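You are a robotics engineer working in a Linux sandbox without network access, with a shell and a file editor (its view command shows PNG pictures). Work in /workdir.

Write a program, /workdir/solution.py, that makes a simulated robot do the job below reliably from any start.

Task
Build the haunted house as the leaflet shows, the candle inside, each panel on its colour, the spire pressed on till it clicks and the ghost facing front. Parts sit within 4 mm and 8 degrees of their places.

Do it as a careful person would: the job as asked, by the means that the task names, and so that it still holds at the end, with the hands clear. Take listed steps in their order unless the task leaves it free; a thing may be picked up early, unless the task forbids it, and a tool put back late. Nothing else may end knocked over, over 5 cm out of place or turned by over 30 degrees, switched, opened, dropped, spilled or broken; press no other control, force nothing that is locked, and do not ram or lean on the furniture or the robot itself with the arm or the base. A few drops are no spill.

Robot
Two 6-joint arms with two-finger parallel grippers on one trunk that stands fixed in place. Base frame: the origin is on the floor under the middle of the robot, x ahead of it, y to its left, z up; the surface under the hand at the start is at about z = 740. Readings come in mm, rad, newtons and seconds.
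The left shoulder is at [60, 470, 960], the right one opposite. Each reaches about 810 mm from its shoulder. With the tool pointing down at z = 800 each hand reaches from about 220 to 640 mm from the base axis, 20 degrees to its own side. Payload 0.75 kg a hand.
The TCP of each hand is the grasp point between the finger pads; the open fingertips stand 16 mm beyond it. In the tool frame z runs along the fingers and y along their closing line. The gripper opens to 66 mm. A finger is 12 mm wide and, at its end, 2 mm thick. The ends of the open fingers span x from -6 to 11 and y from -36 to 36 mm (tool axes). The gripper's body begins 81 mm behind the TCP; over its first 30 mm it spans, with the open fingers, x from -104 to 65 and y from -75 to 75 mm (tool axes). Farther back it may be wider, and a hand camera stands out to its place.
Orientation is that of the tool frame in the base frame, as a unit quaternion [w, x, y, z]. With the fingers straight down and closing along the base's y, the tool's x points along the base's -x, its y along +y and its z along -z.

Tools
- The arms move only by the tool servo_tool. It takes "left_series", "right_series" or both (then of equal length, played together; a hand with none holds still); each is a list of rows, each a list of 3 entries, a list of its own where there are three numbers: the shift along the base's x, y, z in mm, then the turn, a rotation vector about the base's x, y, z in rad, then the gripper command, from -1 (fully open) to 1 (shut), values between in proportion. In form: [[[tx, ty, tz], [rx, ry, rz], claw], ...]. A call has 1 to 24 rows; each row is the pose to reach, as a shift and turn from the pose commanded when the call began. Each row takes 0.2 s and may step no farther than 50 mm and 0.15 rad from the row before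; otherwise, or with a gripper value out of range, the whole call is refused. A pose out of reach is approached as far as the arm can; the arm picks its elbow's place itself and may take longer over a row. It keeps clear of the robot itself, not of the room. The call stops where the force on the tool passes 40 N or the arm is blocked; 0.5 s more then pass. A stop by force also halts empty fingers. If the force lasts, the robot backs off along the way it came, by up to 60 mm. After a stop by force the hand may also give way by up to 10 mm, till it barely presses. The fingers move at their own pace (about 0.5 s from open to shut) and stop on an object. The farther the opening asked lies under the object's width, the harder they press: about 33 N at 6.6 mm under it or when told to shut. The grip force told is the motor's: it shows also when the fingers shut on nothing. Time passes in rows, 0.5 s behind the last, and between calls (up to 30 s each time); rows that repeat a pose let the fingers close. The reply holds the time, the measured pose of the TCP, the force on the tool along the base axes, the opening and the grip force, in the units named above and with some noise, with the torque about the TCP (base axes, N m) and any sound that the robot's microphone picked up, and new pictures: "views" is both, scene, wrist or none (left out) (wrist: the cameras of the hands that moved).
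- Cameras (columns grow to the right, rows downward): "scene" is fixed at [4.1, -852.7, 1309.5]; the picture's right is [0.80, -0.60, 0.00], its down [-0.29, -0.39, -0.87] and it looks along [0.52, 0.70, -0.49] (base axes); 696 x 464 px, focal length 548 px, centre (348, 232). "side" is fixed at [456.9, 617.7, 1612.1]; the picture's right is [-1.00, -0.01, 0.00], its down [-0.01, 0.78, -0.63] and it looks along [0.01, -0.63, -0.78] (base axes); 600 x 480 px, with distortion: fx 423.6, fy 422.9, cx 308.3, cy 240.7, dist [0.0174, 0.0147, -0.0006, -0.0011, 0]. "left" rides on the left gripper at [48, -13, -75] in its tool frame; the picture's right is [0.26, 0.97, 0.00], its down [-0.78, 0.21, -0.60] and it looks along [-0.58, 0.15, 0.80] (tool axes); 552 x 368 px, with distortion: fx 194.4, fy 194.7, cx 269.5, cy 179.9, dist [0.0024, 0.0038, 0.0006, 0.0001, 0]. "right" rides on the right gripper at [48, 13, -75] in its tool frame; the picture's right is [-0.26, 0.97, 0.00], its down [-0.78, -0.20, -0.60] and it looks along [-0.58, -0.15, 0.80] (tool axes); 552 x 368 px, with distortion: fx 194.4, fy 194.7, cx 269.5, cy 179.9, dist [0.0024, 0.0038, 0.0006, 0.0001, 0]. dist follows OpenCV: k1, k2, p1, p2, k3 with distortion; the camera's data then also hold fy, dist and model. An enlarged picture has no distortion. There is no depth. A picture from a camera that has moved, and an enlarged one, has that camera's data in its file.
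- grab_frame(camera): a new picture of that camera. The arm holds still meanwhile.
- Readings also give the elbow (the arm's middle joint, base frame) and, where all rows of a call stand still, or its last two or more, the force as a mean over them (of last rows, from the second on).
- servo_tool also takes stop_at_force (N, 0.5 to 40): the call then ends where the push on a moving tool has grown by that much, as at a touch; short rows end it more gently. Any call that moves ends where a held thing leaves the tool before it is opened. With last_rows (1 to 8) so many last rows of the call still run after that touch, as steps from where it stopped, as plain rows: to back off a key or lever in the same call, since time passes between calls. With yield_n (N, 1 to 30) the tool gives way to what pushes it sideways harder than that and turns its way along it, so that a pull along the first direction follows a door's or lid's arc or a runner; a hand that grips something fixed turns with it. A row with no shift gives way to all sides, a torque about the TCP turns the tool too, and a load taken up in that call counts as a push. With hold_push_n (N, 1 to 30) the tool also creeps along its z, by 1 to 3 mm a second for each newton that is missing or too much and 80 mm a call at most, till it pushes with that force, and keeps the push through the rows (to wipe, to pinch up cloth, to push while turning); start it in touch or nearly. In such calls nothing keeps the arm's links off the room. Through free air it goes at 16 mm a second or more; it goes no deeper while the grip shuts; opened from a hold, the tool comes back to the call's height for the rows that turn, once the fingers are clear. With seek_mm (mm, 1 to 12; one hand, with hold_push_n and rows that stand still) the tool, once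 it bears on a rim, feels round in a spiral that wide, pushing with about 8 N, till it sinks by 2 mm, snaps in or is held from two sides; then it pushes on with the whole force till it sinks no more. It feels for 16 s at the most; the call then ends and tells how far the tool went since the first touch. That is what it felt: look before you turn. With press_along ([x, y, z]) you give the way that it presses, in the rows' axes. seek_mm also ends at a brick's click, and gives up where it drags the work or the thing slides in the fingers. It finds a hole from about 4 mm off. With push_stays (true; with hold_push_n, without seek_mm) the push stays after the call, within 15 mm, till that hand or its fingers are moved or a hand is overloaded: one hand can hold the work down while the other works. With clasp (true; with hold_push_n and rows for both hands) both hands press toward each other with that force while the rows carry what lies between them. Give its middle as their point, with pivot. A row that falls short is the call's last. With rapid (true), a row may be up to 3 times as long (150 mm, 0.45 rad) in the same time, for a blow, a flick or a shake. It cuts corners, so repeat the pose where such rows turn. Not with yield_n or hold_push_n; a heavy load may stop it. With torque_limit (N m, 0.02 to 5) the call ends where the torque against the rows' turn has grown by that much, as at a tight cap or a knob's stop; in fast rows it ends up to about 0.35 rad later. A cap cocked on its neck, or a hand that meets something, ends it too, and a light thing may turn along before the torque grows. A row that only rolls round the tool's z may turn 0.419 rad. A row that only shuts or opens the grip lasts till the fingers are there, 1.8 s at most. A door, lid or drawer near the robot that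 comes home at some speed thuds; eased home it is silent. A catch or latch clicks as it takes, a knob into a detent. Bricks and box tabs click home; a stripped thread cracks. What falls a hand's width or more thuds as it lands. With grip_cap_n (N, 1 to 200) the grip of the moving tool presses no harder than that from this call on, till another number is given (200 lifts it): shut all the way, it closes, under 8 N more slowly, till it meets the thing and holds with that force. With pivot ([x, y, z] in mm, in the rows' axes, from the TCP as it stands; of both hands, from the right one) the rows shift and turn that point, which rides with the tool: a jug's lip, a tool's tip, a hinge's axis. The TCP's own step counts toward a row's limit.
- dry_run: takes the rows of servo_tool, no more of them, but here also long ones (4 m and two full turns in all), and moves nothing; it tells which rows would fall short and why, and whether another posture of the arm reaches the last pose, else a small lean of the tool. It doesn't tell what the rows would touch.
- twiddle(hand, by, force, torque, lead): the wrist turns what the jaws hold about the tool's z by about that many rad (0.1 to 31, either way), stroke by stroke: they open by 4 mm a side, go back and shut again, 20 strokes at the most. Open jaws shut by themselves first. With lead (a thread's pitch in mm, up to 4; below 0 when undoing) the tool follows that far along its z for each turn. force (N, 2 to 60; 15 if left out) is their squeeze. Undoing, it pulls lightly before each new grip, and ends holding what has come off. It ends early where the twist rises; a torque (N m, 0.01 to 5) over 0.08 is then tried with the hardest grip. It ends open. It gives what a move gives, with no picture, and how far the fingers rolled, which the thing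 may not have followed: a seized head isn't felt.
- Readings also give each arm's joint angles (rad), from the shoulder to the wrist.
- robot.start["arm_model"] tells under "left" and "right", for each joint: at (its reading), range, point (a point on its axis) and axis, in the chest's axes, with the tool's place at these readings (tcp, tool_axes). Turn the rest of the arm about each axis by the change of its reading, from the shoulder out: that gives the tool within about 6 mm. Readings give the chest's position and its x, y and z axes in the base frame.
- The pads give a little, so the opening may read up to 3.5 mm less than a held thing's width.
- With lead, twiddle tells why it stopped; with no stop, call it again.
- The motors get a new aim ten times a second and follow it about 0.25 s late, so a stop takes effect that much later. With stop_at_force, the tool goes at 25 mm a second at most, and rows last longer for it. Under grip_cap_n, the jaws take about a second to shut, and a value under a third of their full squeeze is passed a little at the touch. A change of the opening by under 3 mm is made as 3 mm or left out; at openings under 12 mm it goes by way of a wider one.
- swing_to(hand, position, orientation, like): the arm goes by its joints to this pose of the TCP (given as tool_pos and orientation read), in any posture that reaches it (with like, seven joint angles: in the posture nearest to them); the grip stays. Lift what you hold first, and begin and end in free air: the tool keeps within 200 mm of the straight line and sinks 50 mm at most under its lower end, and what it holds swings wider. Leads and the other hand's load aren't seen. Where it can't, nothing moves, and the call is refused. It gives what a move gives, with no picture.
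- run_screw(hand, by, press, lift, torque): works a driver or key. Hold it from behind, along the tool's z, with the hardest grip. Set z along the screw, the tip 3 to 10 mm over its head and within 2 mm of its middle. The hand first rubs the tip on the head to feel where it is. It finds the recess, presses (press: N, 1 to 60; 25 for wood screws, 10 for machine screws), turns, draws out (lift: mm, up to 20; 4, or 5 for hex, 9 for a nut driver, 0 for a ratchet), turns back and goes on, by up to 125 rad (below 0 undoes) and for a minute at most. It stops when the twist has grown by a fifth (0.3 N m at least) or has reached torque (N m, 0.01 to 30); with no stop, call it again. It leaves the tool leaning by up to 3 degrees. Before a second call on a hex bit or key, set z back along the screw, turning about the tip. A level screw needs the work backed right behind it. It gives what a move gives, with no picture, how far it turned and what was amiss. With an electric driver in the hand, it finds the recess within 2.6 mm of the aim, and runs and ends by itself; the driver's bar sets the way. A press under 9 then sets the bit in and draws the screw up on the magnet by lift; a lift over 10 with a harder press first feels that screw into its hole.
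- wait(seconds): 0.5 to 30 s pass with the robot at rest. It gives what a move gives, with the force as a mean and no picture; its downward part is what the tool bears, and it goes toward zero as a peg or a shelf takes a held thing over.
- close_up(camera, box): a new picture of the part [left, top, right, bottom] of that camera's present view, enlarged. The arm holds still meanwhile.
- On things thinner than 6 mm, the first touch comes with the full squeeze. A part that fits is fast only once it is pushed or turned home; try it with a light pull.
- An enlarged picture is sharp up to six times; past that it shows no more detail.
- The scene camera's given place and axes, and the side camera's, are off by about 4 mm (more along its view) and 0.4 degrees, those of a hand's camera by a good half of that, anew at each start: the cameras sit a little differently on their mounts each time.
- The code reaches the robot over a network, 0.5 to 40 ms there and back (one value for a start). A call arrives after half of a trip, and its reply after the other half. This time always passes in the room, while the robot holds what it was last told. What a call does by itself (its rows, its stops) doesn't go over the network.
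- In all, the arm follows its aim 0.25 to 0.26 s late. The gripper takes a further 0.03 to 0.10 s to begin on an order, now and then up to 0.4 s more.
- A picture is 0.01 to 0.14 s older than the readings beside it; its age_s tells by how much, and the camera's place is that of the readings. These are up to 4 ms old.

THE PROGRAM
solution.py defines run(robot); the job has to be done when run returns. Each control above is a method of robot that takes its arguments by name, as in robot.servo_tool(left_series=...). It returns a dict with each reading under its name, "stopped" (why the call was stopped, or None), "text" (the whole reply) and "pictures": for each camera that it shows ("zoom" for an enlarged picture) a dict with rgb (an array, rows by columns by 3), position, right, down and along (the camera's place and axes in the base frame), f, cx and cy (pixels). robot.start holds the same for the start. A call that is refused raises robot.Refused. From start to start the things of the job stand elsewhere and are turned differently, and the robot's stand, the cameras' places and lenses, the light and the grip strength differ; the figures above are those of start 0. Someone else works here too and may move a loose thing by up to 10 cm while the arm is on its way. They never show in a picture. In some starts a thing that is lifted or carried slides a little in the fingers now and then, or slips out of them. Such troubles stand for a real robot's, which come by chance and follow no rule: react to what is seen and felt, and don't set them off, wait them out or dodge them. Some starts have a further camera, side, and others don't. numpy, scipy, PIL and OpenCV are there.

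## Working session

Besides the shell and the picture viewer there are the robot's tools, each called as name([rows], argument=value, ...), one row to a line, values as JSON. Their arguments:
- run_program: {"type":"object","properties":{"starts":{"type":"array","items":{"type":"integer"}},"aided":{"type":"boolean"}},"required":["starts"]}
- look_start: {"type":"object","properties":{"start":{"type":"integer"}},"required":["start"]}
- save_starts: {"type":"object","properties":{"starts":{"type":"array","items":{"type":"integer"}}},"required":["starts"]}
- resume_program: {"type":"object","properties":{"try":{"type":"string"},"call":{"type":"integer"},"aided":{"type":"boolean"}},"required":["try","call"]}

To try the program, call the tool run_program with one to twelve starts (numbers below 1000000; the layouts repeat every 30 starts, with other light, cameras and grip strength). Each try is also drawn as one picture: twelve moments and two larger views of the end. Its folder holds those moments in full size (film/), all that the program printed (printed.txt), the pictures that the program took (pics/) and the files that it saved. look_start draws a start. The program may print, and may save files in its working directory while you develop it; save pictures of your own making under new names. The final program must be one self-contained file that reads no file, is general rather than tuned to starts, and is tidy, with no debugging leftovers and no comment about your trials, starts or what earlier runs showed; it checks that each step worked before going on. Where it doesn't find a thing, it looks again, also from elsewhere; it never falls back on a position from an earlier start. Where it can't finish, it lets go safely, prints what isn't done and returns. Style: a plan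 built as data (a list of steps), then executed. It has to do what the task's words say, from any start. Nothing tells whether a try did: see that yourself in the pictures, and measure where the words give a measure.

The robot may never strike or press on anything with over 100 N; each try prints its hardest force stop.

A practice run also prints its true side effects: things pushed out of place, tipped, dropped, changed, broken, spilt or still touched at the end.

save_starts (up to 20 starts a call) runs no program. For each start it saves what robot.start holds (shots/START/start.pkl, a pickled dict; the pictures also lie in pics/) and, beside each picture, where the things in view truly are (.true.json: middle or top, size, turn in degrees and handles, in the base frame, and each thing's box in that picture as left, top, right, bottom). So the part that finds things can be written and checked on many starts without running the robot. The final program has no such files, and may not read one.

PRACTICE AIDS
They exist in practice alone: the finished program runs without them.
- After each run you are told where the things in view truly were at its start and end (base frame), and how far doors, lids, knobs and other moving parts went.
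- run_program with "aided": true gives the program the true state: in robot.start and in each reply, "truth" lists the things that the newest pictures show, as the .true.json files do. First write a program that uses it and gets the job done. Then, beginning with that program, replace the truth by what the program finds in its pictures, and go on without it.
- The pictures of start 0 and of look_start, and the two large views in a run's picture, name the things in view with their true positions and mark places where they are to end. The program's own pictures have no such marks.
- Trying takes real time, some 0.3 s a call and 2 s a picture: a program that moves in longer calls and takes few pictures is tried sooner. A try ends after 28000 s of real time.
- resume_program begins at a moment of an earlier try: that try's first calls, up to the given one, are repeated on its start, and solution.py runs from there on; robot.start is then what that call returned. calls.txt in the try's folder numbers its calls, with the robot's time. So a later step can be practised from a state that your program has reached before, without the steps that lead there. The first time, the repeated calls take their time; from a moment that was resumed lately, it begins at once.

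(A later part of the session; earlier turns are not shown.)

View /workdir/v/a.png

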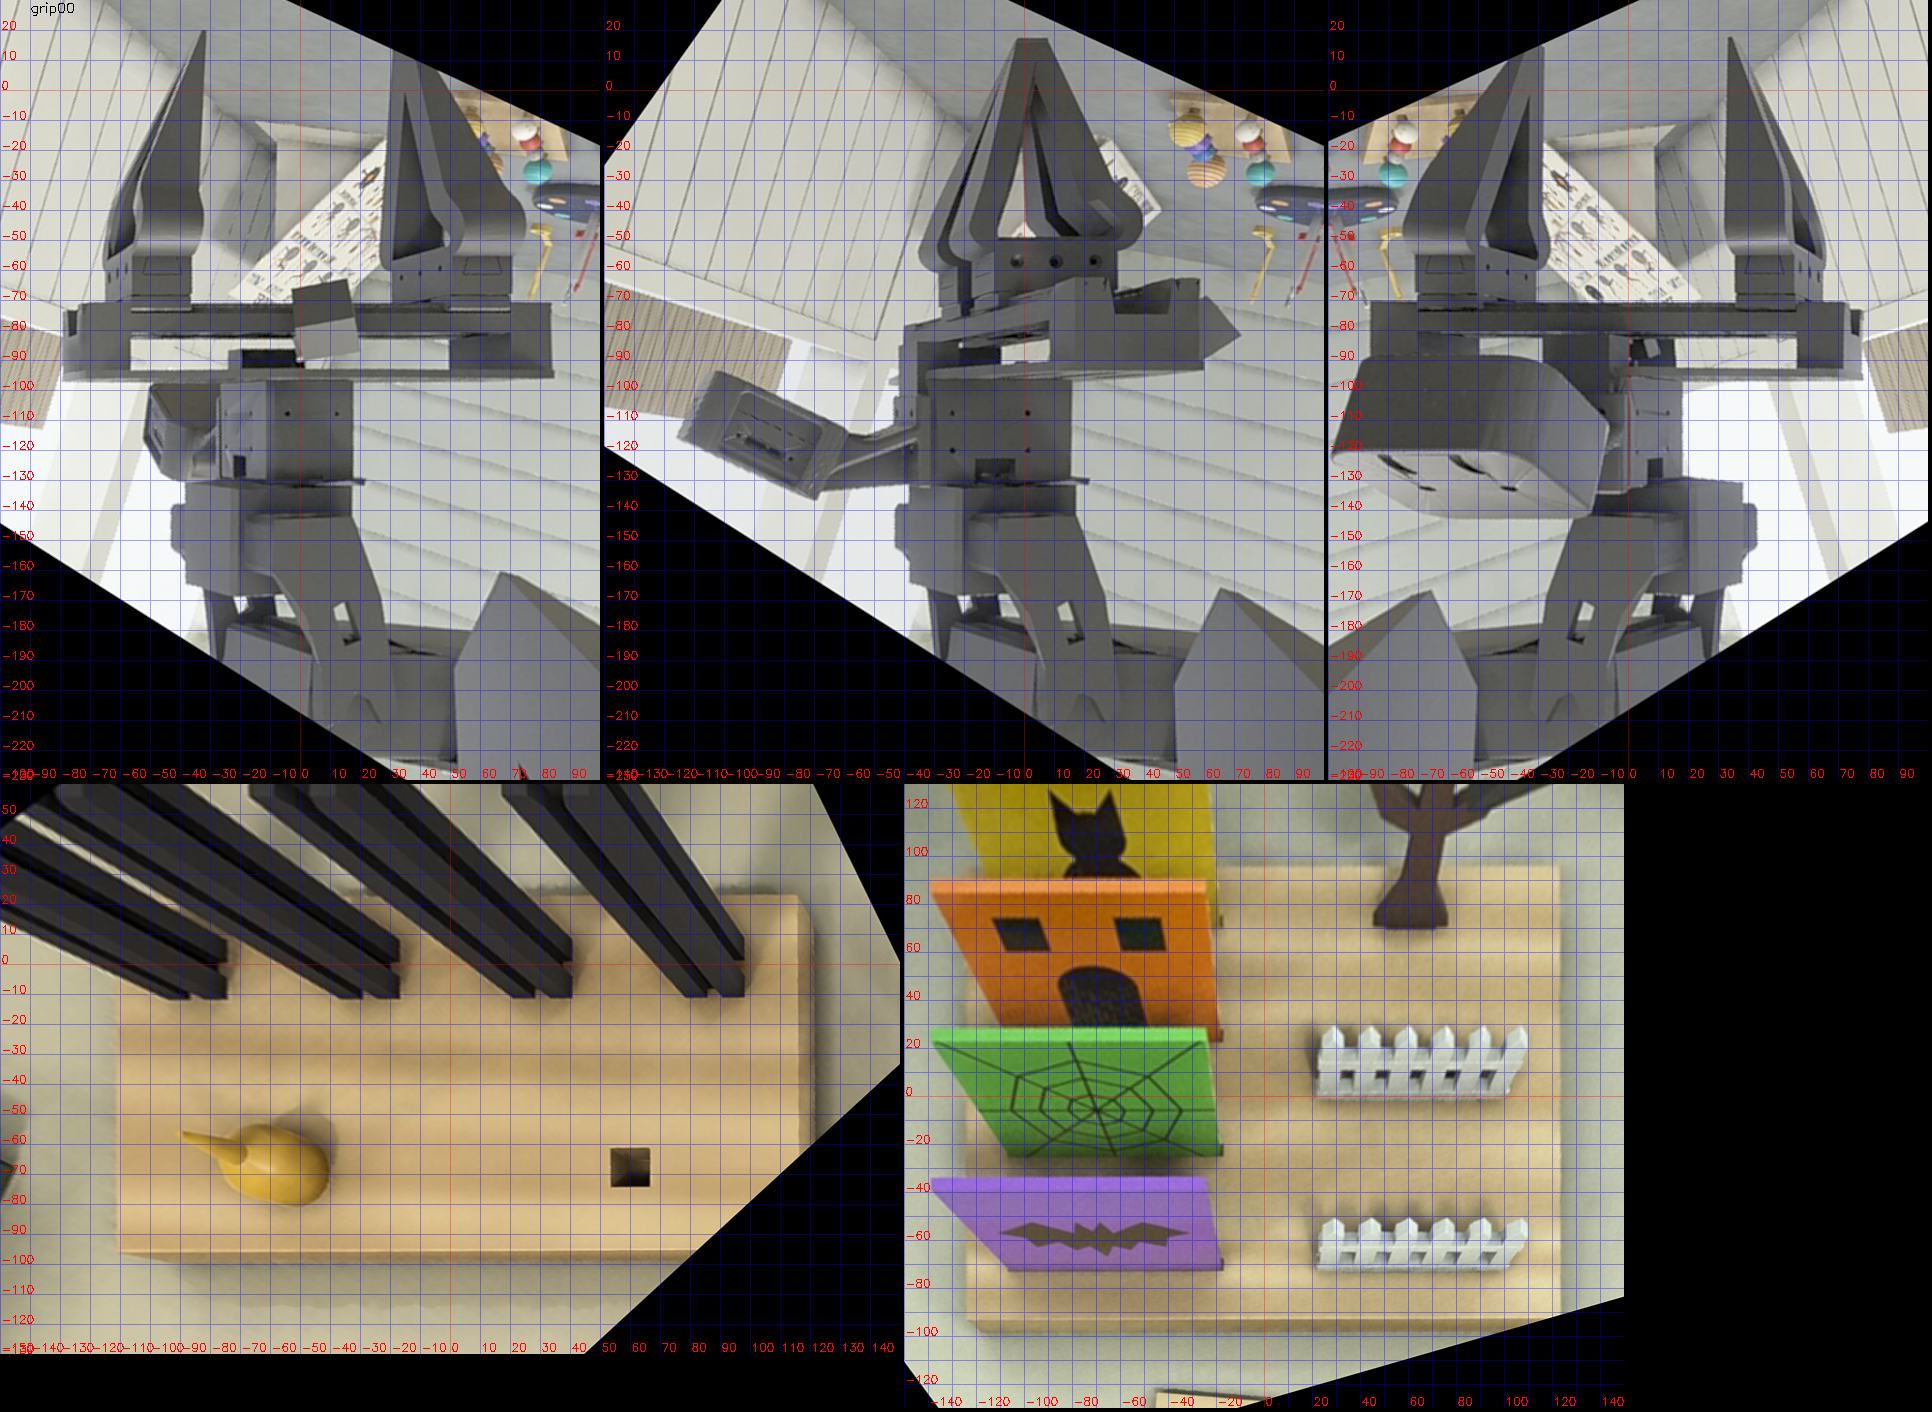

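```bash
cd /workdir && ls -la . src dev && wc -l src/*.py dev/*.py
```

```text
.:
total 44
drwxr-xr-x  9 agent agent 4096 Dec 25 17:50 .
drwxr-xr-x 22 root  root  4096 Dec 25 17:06 ..
drwxr-xr-x  3 agent agent 4096 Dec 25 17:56 dev
drwxr-xr-x  2 agent agent 4096 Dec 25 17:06 pics
drwxr-xr-x  9 agent agent 4096 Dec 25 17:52 runs
drwxr-xr-x 42 agent agent 4096 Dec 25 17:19 shots
-rw-r--r--  1 agent agent 2242 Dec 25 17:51 solution.py
drwxr-xr-x  2 agent agent 4096 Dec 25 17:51 src
drwxr-xr-x  3 agent agent 4096 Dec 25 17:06 start0
drwxr-xr-x  2 agent agent 4096 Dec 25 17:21 v

dev:
total 112
drwxr-xr-x 3 agent agent  4096 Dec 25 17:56 .
drwxr-xr-x 9 agent agent  4096 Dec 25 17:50 ..
drwxr-xr-x 2 agent agent  4096 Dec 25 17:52 __pycache__
-rw-r--r-- 1 agent agent 47788 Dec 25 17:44 cal.pkl
-rw-r--r-- 1 agent agent   116 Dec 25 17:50 core.py
-rw-r--r-- 1 agent agent  3376 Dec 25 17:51 dbg.py
-rw-r--r-- 1 agent agent   754 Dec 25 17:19 mont.py
-rw-r--r-- 1 agent agent   908 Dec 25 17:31 plot.py
-rw-r--r-- 1 agent agent  1997 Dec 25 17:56 rect.py
-rw-r--r-- 1 agent agent   804 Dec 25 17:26 t1.py
-rw-r--r-- 1 agent agent   479 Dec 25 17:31 t2.py
-rw-r--r-- 1 agent agent  4301 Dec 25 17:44 t3.py
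-rw-r--r-- 1 agent agent  1953 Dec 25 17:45 t4.py
-rw-r--r-- 1 agent agent   896 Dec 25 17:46 t5.py
-rw-r--r-- 1 agent agent   867 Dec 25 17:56 t6.py
-rw-r--r-- 1 agent agent  3257 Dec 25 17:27 xl.py

src:
total 56
drwxr-xr-x 2 agent agent  4096 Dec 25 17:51 .
drwxr-xr-x 9 agent agent  4096 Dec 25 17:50 ..
-rw-r--r-- 1 agent agent  6775 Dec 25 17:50 a_math.py
-rw-r--r-- 1 agent agent  1355 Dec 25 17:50 b_models.py
-rw-r--r-- 1 agent agent 14999 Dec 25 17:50 c_world.py
-rw-r--r-- 1 agent agent 12579 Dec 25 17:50 d_see.py
-rw-r--r-- 1 agent agent  2690 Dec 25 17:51 e_scene.py
  200 src/a_math.py
   27 src/b_models.py
  332 src/c_world.py
  239 src/d_see.py
   55 src/e_scene.py
    3 dev/core.py
   60 dev/dbg.py
   13 dev/mont.py
   16 dev/plot.py
   34 dev/rect.py
   16 dev/t1.py
   10 dev/t2.py
   64 dev/t3.py
   31 dev/t4.py
   17 dev/t5.py
   11 dev/t6.py
   67 dev/xl.py
 1195 total
```

```bash
cd /workdir && cat src/a_math.py src/b_models.py
```

```text
"""Builds the haunted house kit with two soft arms and their hand cameras.

Every thing is modelled as convex solids. Their outlines are fitted to the hand cameras' pictures,
and one Kalman filter holds the things' poses together with the arms' calibration. The job itself
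is the list PLAN at the end of this file. Lengths are in mm, angles in rad unless named degrees.
"""
import itertools
from dataclasses import dataclass, field

import cv2
import numpy as np
from scipy.spatial import ConvexHull
from scipy.spatial.transform import Rotation

DEG = np.pi / 180
UP = np.array([0.0, 0.0, 1.0])


class Trouble(Exception):
    """A step did not work out."""


# ---------------------------------------------------------------- poses

def rot_x(a):
    c, s = np.cos(a), np.sin(a)
    return np.array([[1, 0, 0], [0, c, -s], [0, s, c]])


def rot_y(a):
    c, s = np.cos(a), np.sin(a)
    return np.array([[c, 0, s], [0, 1, 0], [-s, 0, c]])


def rot_z(a):
    c, s = np.cos(a), np.sin(a)
    return np.array([[c, -s, 0], [s, c, 0], [0, 0, 1]])


def rotation(vector):
    return cv2.Rodrigues(np.asarray(vector, float))[0]


def rotvec(R):
    return Rotation.from_matrix(R).as_rotvec()


def pose(p=(0, 0, 0), R=np.eye(3)):
    T = np.eye(4)
    T[:3, :3], T[:3, 3] = R, p
    return T


def flat_pose(x, y, z, yaw=0.0):
    return pose((x, y, z), rot_z(yaw))


def inverse(T):
    return pose(-T[:3, :3].T @ T[:3, 3], T[:3, :3].T)


def apply(T, points):
    return np.asarray(points) @ T[:3, :3].T + T[:3, 3]


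def raised(T, height):
    return pose(height * UP) @ T


def yaw_of(T):
    return np.arctan2(T[1, 0], T[0, 0])


def from_twist(x):
    return pose(x[:3], rotation(x[3:]))


def to_twist(T):
    return np.r_[T[:3, 3], rotvec(T[:3, :3])]


def gap(A, B):
    """The shift and the turn from pose A to pose B, in the axes they are given in."""
    return np.r_[B[:3, 3] - A[:3, 3], rotvec(B[:3, :3] @ A[:3, :3].T)]


def between(A, B, share):
    x = gap(A, B) * share
    return pose(A[:3, 3] + x[:3], rotation(x[3:]) @ A[:3, :3])


def adjoint(T):
    """Maps a twist in the frame T to the frame that T is given in."""
    A = np.zeros((6, 6))
    A[:3, :3] = A[3:, 3:] = T[:3, :3]
    A[:3, 3:] = np.cross(T[:3, 3], T[:3, :3].T).T
    return A


def unit(v):
    return v / (np.linalg.norm(v, axis=-1, keepdims=True) + 1e-12)


def norm(v):
    return float(np.linalg.norm(v))


def spread(shift, lift, tilt, turn):
    """Standard deviations of a pose: sideways and upward in mm, tilt and turn in degrees."""
    return np.array([shift, shift, lift, tilt * DEG, tilt * DEG, turn * DEG])


def tool_axes(heading, tilt):
    """The tool pointing down, then tilted so that its fingers lean towards the heading."""
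    return rot_z(heading) @ rot_y(np.pi - tilt)


# ---------------------------------------------------------------- solids

class Solid:
    """A convex piece of a thing, with its colour; without one it only hides and obstructs."""

    def __init__(self, points, colour=None, sharp=True):
        points = np.asarray(points, float)
        hull = ConvexHull(points)
        faces = hull.equations
        self.planes = faces[np.unique(faces.round(5), axis=0, return_index=True)[1]]
        self.corners = points[hull.vertices]
        self.middle = (self.corners.min(0) + self.corners.max(0)) / 2
        self.radius = np.linalg.norm(self.corners - self.middle, axis=1).max()
        self.colour = None if colour is None else np.log(np.array(colour, float) + BLACK_LEVEL)
        self.sharp = sharp
        ends, normals = [], []
        for i, triangle in enumerate(hull.simplices):
            for k, j in enumerate(hull.neighbors[i]):
                if j > i and faces[i, :3] @ faces[j, :3] < 0.99999:
                    ends.append(points[np.delete(triangle, k)])
                    normals.append(faces[[i, j], :3])
        self.ends, self.normals = np.array(ends), np.array(normals)
        self.triangles, self.triangle_normals = points[hull.simplices], faces[:, :3]

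    def distance(self, points):
        """How far the points lie outside at the least; negative inside."""
        return (points @ self.planes[:, :3].T + self.planes[:, 3]).max(-1)

    def hit(self, eye, rays):
        """The distance along each ray to this solid (inf for a miss), and the normal there."""
        slope = rays @ self.planes[:, :3].T
        reach = -(self.planes[:, :3] @ eye + self.planes[:, 3]) / np.where(slope == 0, 1e-12, slope)
        entries = np.where(slope < 0, reach, -np.inf)
        enter, leave = entries.max(1), np.where(slope >= 0, reach, np.inf).min(1)
        return (np.where((enter < leave) & (leave > 0), np.maximum(enter, 0), np.inf),
                self.planes[entries.argmax(1), :3])


BLACK_LEVEL = 14.0


def block(size, z0, z1, colour=None, at=(0, 0), sharp=True):
    return loft([(z0, *size), (z1, *size)], colour, at, sharp)


def loft(sections, colour=None, at=(0, 0), sharp=True):
    """The hull of rectangles (z, length, width)."""
    return Solid([(at[0] + i * a / 2, at[1] + j * b / 2, z)
                  for z, a, b in sections for i in (-1, 1) for j in (-1, 1)], colour, sharp)


def lathe(rings, colour=None, at=(0, 0), squash=1.0, sides=24, sharp=True):
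    """The hull of circles (z, radius)."""
    turns = np.arange(sides) * 2 * np.pi / sides
    grow = 2 / (1 + np.cos(np.pi / sides))
    return Solid([(at[0] + r * grow * np.cos(t), at[1] + squash * r * grow * np.sin(t), z)
                  for z, r in rings for t in turns], colour, sharp)


def slab(outline, thickness, colour=None, y=0.0, sharp=True):
    """An upright board with this outline (x, z)."""
    return Solid([(x, y + j * thickness / 2, z) for x, z in outline for j in (-1, 1)], colour, sharp)


def skin(solids, spacing):
    """Points spread over the outside of the solids, with their normals and their solids' numbers."""
    points, normals, owners = [], [], []
    random = np.random.default_rng(0)
    for k, solid in enumerate(solids):
        a, b, c = solid.triangles.transpose(1, 0, 2)
        area = np.linalg.norm(np.cross(b - a, c - a), axis=1) / 2
        count = max(4, int(area.sum() / spacing ** 2))
        pick = np.searchsorted(area.cumsum(), (np.arange(count) + 0.5) / count * area.sum())
        weights = random.dirichlet(np.ones(3), count)
        p, n = np.einsum('ij,ijk->ik', weights, solid.triangles[pick]), solid.triangle_normals[pick]
        outside = np.ones(count, bool)
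        for other in solids:
            if other is not solid:
                outside &= other.distance(p + 0.01 * n) > 0
        points.append(p[outside])
        normals.append(n[outside])
        owners.append(np.full(outside.sum(), k))
    return np.concatenate(points), np.concatenate(normals), np.concatenate(owners)


# ---------------------------------------------------------------- the kit

TABLE_Z = 740.0
TABLE = (185, 176, 145)
LAWN, HOLE, STONE, WOOD = (100, 110, 75), (22, 23, 17), (180, 170, 155), (200, 160, 110)
ORANGE, GREEN, YELLOW, PURPLE = (235, 130, 55), (130, 195, 80), (230, 195, 60), (135, 85, 165)


class Model:
    def __init__(self, solids, **more):
        self.solids = solids
        self.corners = np.concatenate([solid.corners for solid in solids])
        self.__dict__.update(more)


def base_model():
    solids = [block((280, 220), -30, 0, LAWN), lathe([(-1, 19.8), (0.02, 19.8)], (45, 48, 35), (0, 40), sides=32),
              lathe([(0, 3), (9, 3), (13, 1.5)], (160, 120, 80), (-50, -56), sides=12, sharp=False)]
    holes = [((12.8, 12.8), (x, y)) for x in (-50, 50) for y in (-10, 90)]
    holes += [((20.8, 6.8), (-108, 40)), ((12.8, 12.8), (106, -26)), ((56.8, 6.8), (-85, -95)), ((56.8, 6.8), (85, -95))]
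    solids += [block(size, -1, 0.02, HOLE, at) for size, at in holes]
    solids += [block((76, 10), -1, 0.3, ORANGE, (0, -10)), block((76, 10), -1, 0.3, GREEN, (0, 90)),
               block((10, 76), -1, 0.3, YELLOW, (-50, 40)), block((10, 76), -1, 0.3, PURPLE, (50, 40))]
    solids += [lathe([(-1, 11), (0.3, 11)], STONE, at, squash=8.5 / 11) for at in ((3, -35), (-3, -56), (3, -77), (-3, -98))]
    return Model(solids)
```

```bash
cd /workdir && cat src/c_world.py
```

```text
# ---------------------------------------------------------------- what is known

class Belief:
    """One Kalman filter over the errors of all arms and things."""

    def __init__(self):
        self.cover = np.zeros((0, 0))
        self.members = []

    def enrol(self, member, deviations):
        n, k = len(self.cover), len(deviations)
        self.cover = np.pad(self.cover, (0, k))
        member.span = np.arange(n, n + k)
        self.members.append(member)
        self.forget(member.span, deviations)

    def forget(self, span, deviations):
        self.cover[span, :] = self.cover[:, span] = 0
        self.cover[span, span] = np.square(deviations)

    def loosen(self, span, deviations):
        self.cover[span, span] += np.square(deviations)

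    def correct(self, H, measured, information, noise):
        """Takes in a measured twist H x, known with this information and this further noise."""
        S = H @ self.cover @ H.T + noise
        weight = np.linalg.solve(np.eye(6) + information @ S, information)
        lever = self.cover @ H.T
        step = lever @ weight @ measured
        self.cover = self.cover - lever @ weight @ lever.T
        self.cover = (self.cover + self.cover.T) / 2
        for member in self.members:
            member.absorb(step[member.span])


class Thing:
    """A rigid thing, posed relative to its holder: the room (None), another thing or an arm."""

    def __init__(self, belief, name, model):
        self.belief, self.name, self.model = belief, name, model
        self.holder, self.local, self.found = None, np.eye(4), False
        belief.enrol(self, np.zeros(6))

    @property
    def pose(self):
        return self.local if self.holder is None else self.holder.pose @ self.local

    def put(self, holder, local, deviations):
        self.holder, self.local, self.found = holder, local, True
        self.belief.forget(self.span, deviations)

    def hand_to(self, holder, deviations):
        self.put(holder, self.pose if holder is None else inverse(holder.pose) @ self.pose, deviations)

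    def absorb(self, step):
        self.local = self.local @ from_twist(step)

    def jacobian(self):
        """How the filter's errors move this thing, as twists in the base frame."""
        J = np.zeros((6, len(self.belief.cover))) if self.holder is None else self.holder.jacobian()
        J[:, self.span] = adjoint(self.pose)
        return J


# ---------------------------------------------------------------- the arms

class Chain:
    """An arm's nominal kinematics: waist, shoulder, elbow, forearm roll, wrist pitch and roll."""

    def __init__(self, model, chest):
        real = [0, 1, 3, 4, 5, 6]
        points, at = np.array(model['point']), np.array(model['at'])[real]
        self.limits = np.array(model['range'])[real]
        self.shoulder = points[1] + chest
        self.sign = np.sign(model['axis'][0][2])
        self.upper = (rot_z(self.sign * at[0]) @ rot_y(at[1])).T @ (points[3] - points[1]) * [1, 0, 1]
        self.fore = norm(points[5] - points[3])
        self.hand = norm(np.array(model['tcp']) - points[5])

    def links(self, q):
        """The tool's pose, and a point on each joint's axis with the axis."""
        s = self.sign
        A = rot_z(s * q[0])
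        elbow = self.shoulder + A @ rot_y(q[1]) @ self.upper
        B = A @ rot_y(q[1] + q[2])
        wrist = elbow + B[:, 2] * self.fore
        C = B @ rot_z(s * q[3])
        R = C @ rot_y(q[4]) @ rot_z(s * q[5])
        return (pose(wrist + R[:, 2] * self.hand, R),
                np.array([self.shoulder, self.shoulder, elbow, wrist, wrist, wrist]),
                np.array([s * UP, A[:, 1], A[:, 1], s * B[:, 2], C[:, 1], s * R[:, 2]]))

    def forward(self, q):
        return self.links(q)[0]

    def jacobian(self, q, point):
        """The shift of a point that rides with the tool, and the tool's turn, for each joint."""
        _, pivots, axes = self.links(q)
        return np.c_[np.cross(axes, point - pivots), axes].T

    def postures(self, T):
        """The joint angles that give the tool this pose with the elbow up."""
        w = T[:3, 3] - T[:3, 2] * self.hand - self.shoulder
        upper, lean = norm(self.upper), np.arctan2(self.upper[0], self.upper[2])
        c = (w @ w - upper ** 2 - self.fore ** 2) / (2 * upper * self.fore)
        if abs(c) > 1:
            return []
        heading, bend = np.arctan2(w[1], w[0]), np.arccos(c)
        pitch = np.arctan2(np.hypot(w[0], w[1]), w[2]) - np.arctan2(self.fore * np.sin(bend), upper + self.fore * c)
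        M = (rot_z(heading) @ rot_y(pitch + bend)).T @ T[:3, :3]
        s = self.sign
        return [np.array([s * heading, pitch - lean, bend + lean, s * np.arctan2(f * M[1, 2], f * M[0, 2]),
                          f * np.arccos(np.clip(M[2, 2], -1, 1)), s * np.arctan2(f * M[2, 1], -f * M[2, 0])])
                for f in (1, -1)]

    def weight(self, q):
        """Roughly the torque of the arm's own weight on each joint, in N m."""
        T, pivots, axes = self.links(q)
        shoulder, elbow, wrist = pivots[1:4]
        masses = [(0.8, shoulder + 0.7 * (elbow - shoulder), 2), (0.73, elbow + 0.63 * (wrist - elbow), 4),
                  (0.9, apply(T, (-5, 0, -120)), 6)]
        torque = np.zeros(6)
        for mass, centre, joints in masses:
            arm = centre - pivots[:joints]
            torque[:joints] += 9.81e-3 * mass * (arm[:, 0] * axes[:joints, 1] - arm[:, 1] * axes[:joints, 0])
        return torque


class Arm:
    """One arm: its readings, what it truly does, and moves that make up for its joints' friction."""

    ZERO, SAG, SLACK, STAND, MOUNT = (slice(k, k + 6) for k in range(0, 30, 6))
    SLACK_SIZE = np.array([1.2, 0.8, 0.8, 1.5, 1.5, 2.0]) * 1e-3
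    STIFFNESS = np.array([100.0, 130.0, 110.0, 25.0, 25.0, 10.0])

    def __init__(self, robot, belief, side):
        self.robot, self.belief, self.side = robot, belief, side
        start = robot.start
        model = start['arm_model'][side]
        self.chain = Chain(model, np.array(start['chest position']))
        self.errors = np.zeros(30)
        belief.enrol(self, np.r_[np.array([1.2, 0.6, 0.6, 3, 3, 3]) * DEG, 0, 5e-4, 1e-3, 5e-3, 5e-3, 5e-3,
                                 self.SLACK_SIZE, spread(4, 3, 0.3, 0), spread(1.8, 1.8, 0.25, 0.25)])
        self.lens = start['pictures'][side]
        self.read(start)
        self.q = np.array(model['at'])[[0, 1, 3, 4, 5, 6]]
        self.mount = inverse(self.chain.forward(self.q)) @ camera_pose(self.lens)
        self.command = self.chain.forward(self.q)
        self.in_step = False
        self.band_shift = np.zeros((2, 6))
        self.claw, self.held = -1.0, None

    # what it truly does

    def read(self, reply):
        side = self.side
        self.opening, self.grip_force = reply[side + '_opening'], reply[side + '_grip_force']
        self.force = np.array(reply.get(side + '_mean force', reply[side + '_ft_force']))
        self.q = np.array(reply[side + '_joint angles'])[[0, 1, 3, 4, 5, 6]]
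        self.refine(pose(reply[side + '_tool_pos'],
                         Rotation.from_quat(np.roll(reply[side + '_orientation'], -1)).as_matrix()), 1e-3)

    def refine(self, T, angle_noise):
        """Sharpens the rounded joint readings by the tool pose that was read with them."""
        scale = np.r_[[1 / 0.1] * 3, [1 / angle_noise] * 3]
        J = self.chain.jacobian(self.q, T[:3, 3]) * scale[:, None]
        miss = gap(self.chain.forward(self.q), T) * scale
        self.q = self.q + np.linalg.solve(J.T @ J + np.eye(6) / 1e-3 ** 2, J.T @ miss)

    def true_angles(self, q):
        e = self.errors
        return q + e[self.ZERO] + e[self.SLACK] + e[self.SAG] * self.chain.weight(q)

    def stand(self):
        return pose(self.chain.shoulder) @ from_twist(self.errors[self.STAND]) @ pose(-self.chain.shoulder)

    def pose_at(self, q):
        return self.stand() @ self.chain.forward(self.true_angles(q))

    @property
    def pose(self):
        return self.pose_at(self.q)

    @property
    def eye(self):
        """The camera's true pose in the tool frame."""
        return self.mount @ from_twist(self.errors[self.MOUNT])

    def absorb(self, step):
        self.errors += step

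    def jacobian(self, of_camera=False):
        J = np.zeros((6, len(self.belief.cover)))
        joints = self.chain.jacobian(self.true_angles(self.q), np.zeros(3))
        J[:, self.span] = np.c_[joints, joints * self.chain.weight(self.q), joints, adjoint(pose(self.chain.shoulder)),
                                adjoint(self.pose @ self.eye) * of_camera]
        return J

    def postures(self, T):
        """The readings at which the tool truly has this pose, as far as the joints allow."""
        found = []
        for angles in self.chain.postures(inverse(self.stand()) @ T):
            q = 2 * angles - self.true_angles(angles)
            if (q > self.chain.limits[:, 0] + 0.06).all() and (q < self.chain.limits[:, 1] - 0.06).all():
                found.append(q)
        return found

    def posture(self, T, like):
        return min(self.postures(T), key=lambda q: np.abs(q - like).sum(), default=None)

    # moving

    def band(self, q):
        """How far each joint reads off its command while it rises (row 0) and falls (row 1)."""
        w = self.chain.weight(q)
        return self.band_shift + 1e-3 * np.array([[-2.5, -2 + 1.1 * w[1], -6, -3 + 8 * w[3], -4 + 8 * w[4], -4],
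                                                  [2.5, 6 + 4.9 * w[1], 12, 3 + 8 * w[3], 6 + 8 * w[4], 4]])

    def lag(self):
        """How far each joint reads off its command now."""
        J = self.chain.jacobian(self.q, self.command[:3, 3])
        scale = np.r_[1, 1, 1, 200, 200, 200]
        lag = np.zeros(6)
        for _ in range(3):
            miss = gap(self.command, self.chain.forward(self.q - lag)) * scale
            lag += np.linalg.solve((J.T * scale ** 2) @ J + 25 * np.eye(6), (J.T * scale) @ miss)
        return lag

    def moved(self, reply):
        before = self.q
        self.read(reply)
        keep = np.exp(-np.abs(self.q - before).max() / 0.15) * 0.9
        span = self.span[self.SLACK]
        self.errors[self.SLACK] *= keep
        self.belief.cover[span, :] *= keep
        self.belief.cover[:, span] *= keep
        self.belief.loosen(span, self.SLACK_SIZE * np.sqrt(1 - keep ** 2))
        self.stopped, self.text = reply['stopped'], reply['text']
        if self.stopped:
            self.in_step = False

    def swing(self, q):
        """Goes to these readings by the joints, through free air."""
        band = self.band(q)
        aim = q - np.where(q > self.q, band[0], band[1])
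        T = self.chain.forward(aim)
        reply = self.robot.swing_to(hand=self.side, position=T[:3, 3].tolist(), like=np.insert(aim, 2, 0).tolist(),
                                    orientation=np.roll(Rotation.from_matrix(T[:3, :3]).as_quat(), 1).tolist())
        self.command, self.in_step = T, True
        self.moved(reply)

    def play(self, commands, claws=None, **options):
        """Sends commanded tool poses as rows; False if the robot stopped them."""
        claws = [self.claw] * len(commands) if claws is None else claws
        rows, last = [], self.command
        for T, claw in zip(commands, claws):
            x = gap(last, T)
            parts = int(max(norm(x[:3]) / 48, norm(x[3:]) / 0.14)) + 1
            rows += [(between(last, T, (k + 1) / parts), claw) for k in range(parts)]
            last = T
        for first in range(0, len(rows), 24):
            series = [[*np.reshape(gap(self.command, T), (2, 3)).tolist(), float(claw)] for T, claw in rows[first:first + 24]]
            reply = self.robot.servo_tool(**{self.side + '_series': series}, **options)
            self.command, self.claw = rows[first:first + 24][-1]
            self.moved(reply)
            if self.stopped:
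                return False
        return True

    def follow(self, path, free=True, push=np.zeros(3), rest=1):
        """Leads the joints through these readings, each one ahead by its friction and by a push."""
        lag = self.lag()
        if not self.in_step:
            band = self.band(self.q)
            lag = np.clip(lag, band[0], band[1]) if free else lag
            self.command = self.chain.forward(self.q - lag)
        path = np.array([self.q] + list(path))
        ways, commands = np.zeros(6), []
        for k in range(1, len(path)):
            ahead = path[min(k + 2, len(path) - 1)] - path[k - 1]
            ways = np.where(np.abs(ahead) > 6e-4, np.sign(ahead), ways)
            band = self.band(path[k])
            wanted = np.where(ways > 0, band[0], np.where(ways < 0, band[1], np.clip(lag, band[0], band[1])))
            if k == 1 and np.abs(wanted - lag).max() > 8e-3:
                commands.append(self.chain.forward(path[0] - lag - 0.9 * (wanted - lag)))
            lag = wanted
            give = self.chain.jacobian(path[k], self.chain.forward(path[k])[:3, 3])[:3].T @ push / 1e3 / self.STIFFNESS
            commands.append(self.chain.forward(path[k] - lag + give))
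        done = self.play(commands + commands[-1:] * rest)
        if done and free:
            slid = (self.q - path[0]) * ways > 1.5e-3
            miss = np.clip(self.q - path[-1], -0.006, 0.006)
            for row, way in enumerate((1, -1)):
                stuck = (ways == way) & ~slid & (miss * way < -1.5e-3)
                self.band_shift[row] += 0.5 * miss * ((ways == way) & slid | stuck)
        return done

    def line(self, goal, step, start=None):
        """Readings along the straight line to a true pose, or None where it can't be followed."""
        q = self.q if start is None else start
        origin = self.pose_at(q)
        x = gap(origin, goal)
        count = int(max(norm(x[:3]), norm(x[3:]) * 250) / step) + 1
        path = []
        for k in range(count):
            last, q = q, self.posture(between(origin, goal, (k + 1) / count), q)
            if q is None or np.abs(q - last).max() > 0.5:
                return None
            path.append(q)
        return path

    def glide(self, goal, step=12.0, **options):
        path = self.line(goal, step)
        if path is None:
            raise Trouble(f'the {self.side} arm cannot follow its line')
        return self.follow(path, **options)

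    def settle(self, goal, point=np.zeros(3), sideways=0.5, upward=1.5, tries=5):
        """Corrects until a point of the tool is this near its aim; True if it got there."""
        for attempt in range(tries + 1):
            miss = apply(goal, point) - apply(self.pose, point)
            if norm(miss[:2]) < sideways and abs(miss[2]) < upward and norm(gap(self.pose, goal)[3:]) < 0.012:
                return True
            if attempt < tries:
                self.glide(goal)
        return False

    def fingers(self, opening, rows=2):
        claw = float(np.clip(1 - opening / 33, -1, 1))
        self.play([self.command] * rows, [claw] * rows)
```

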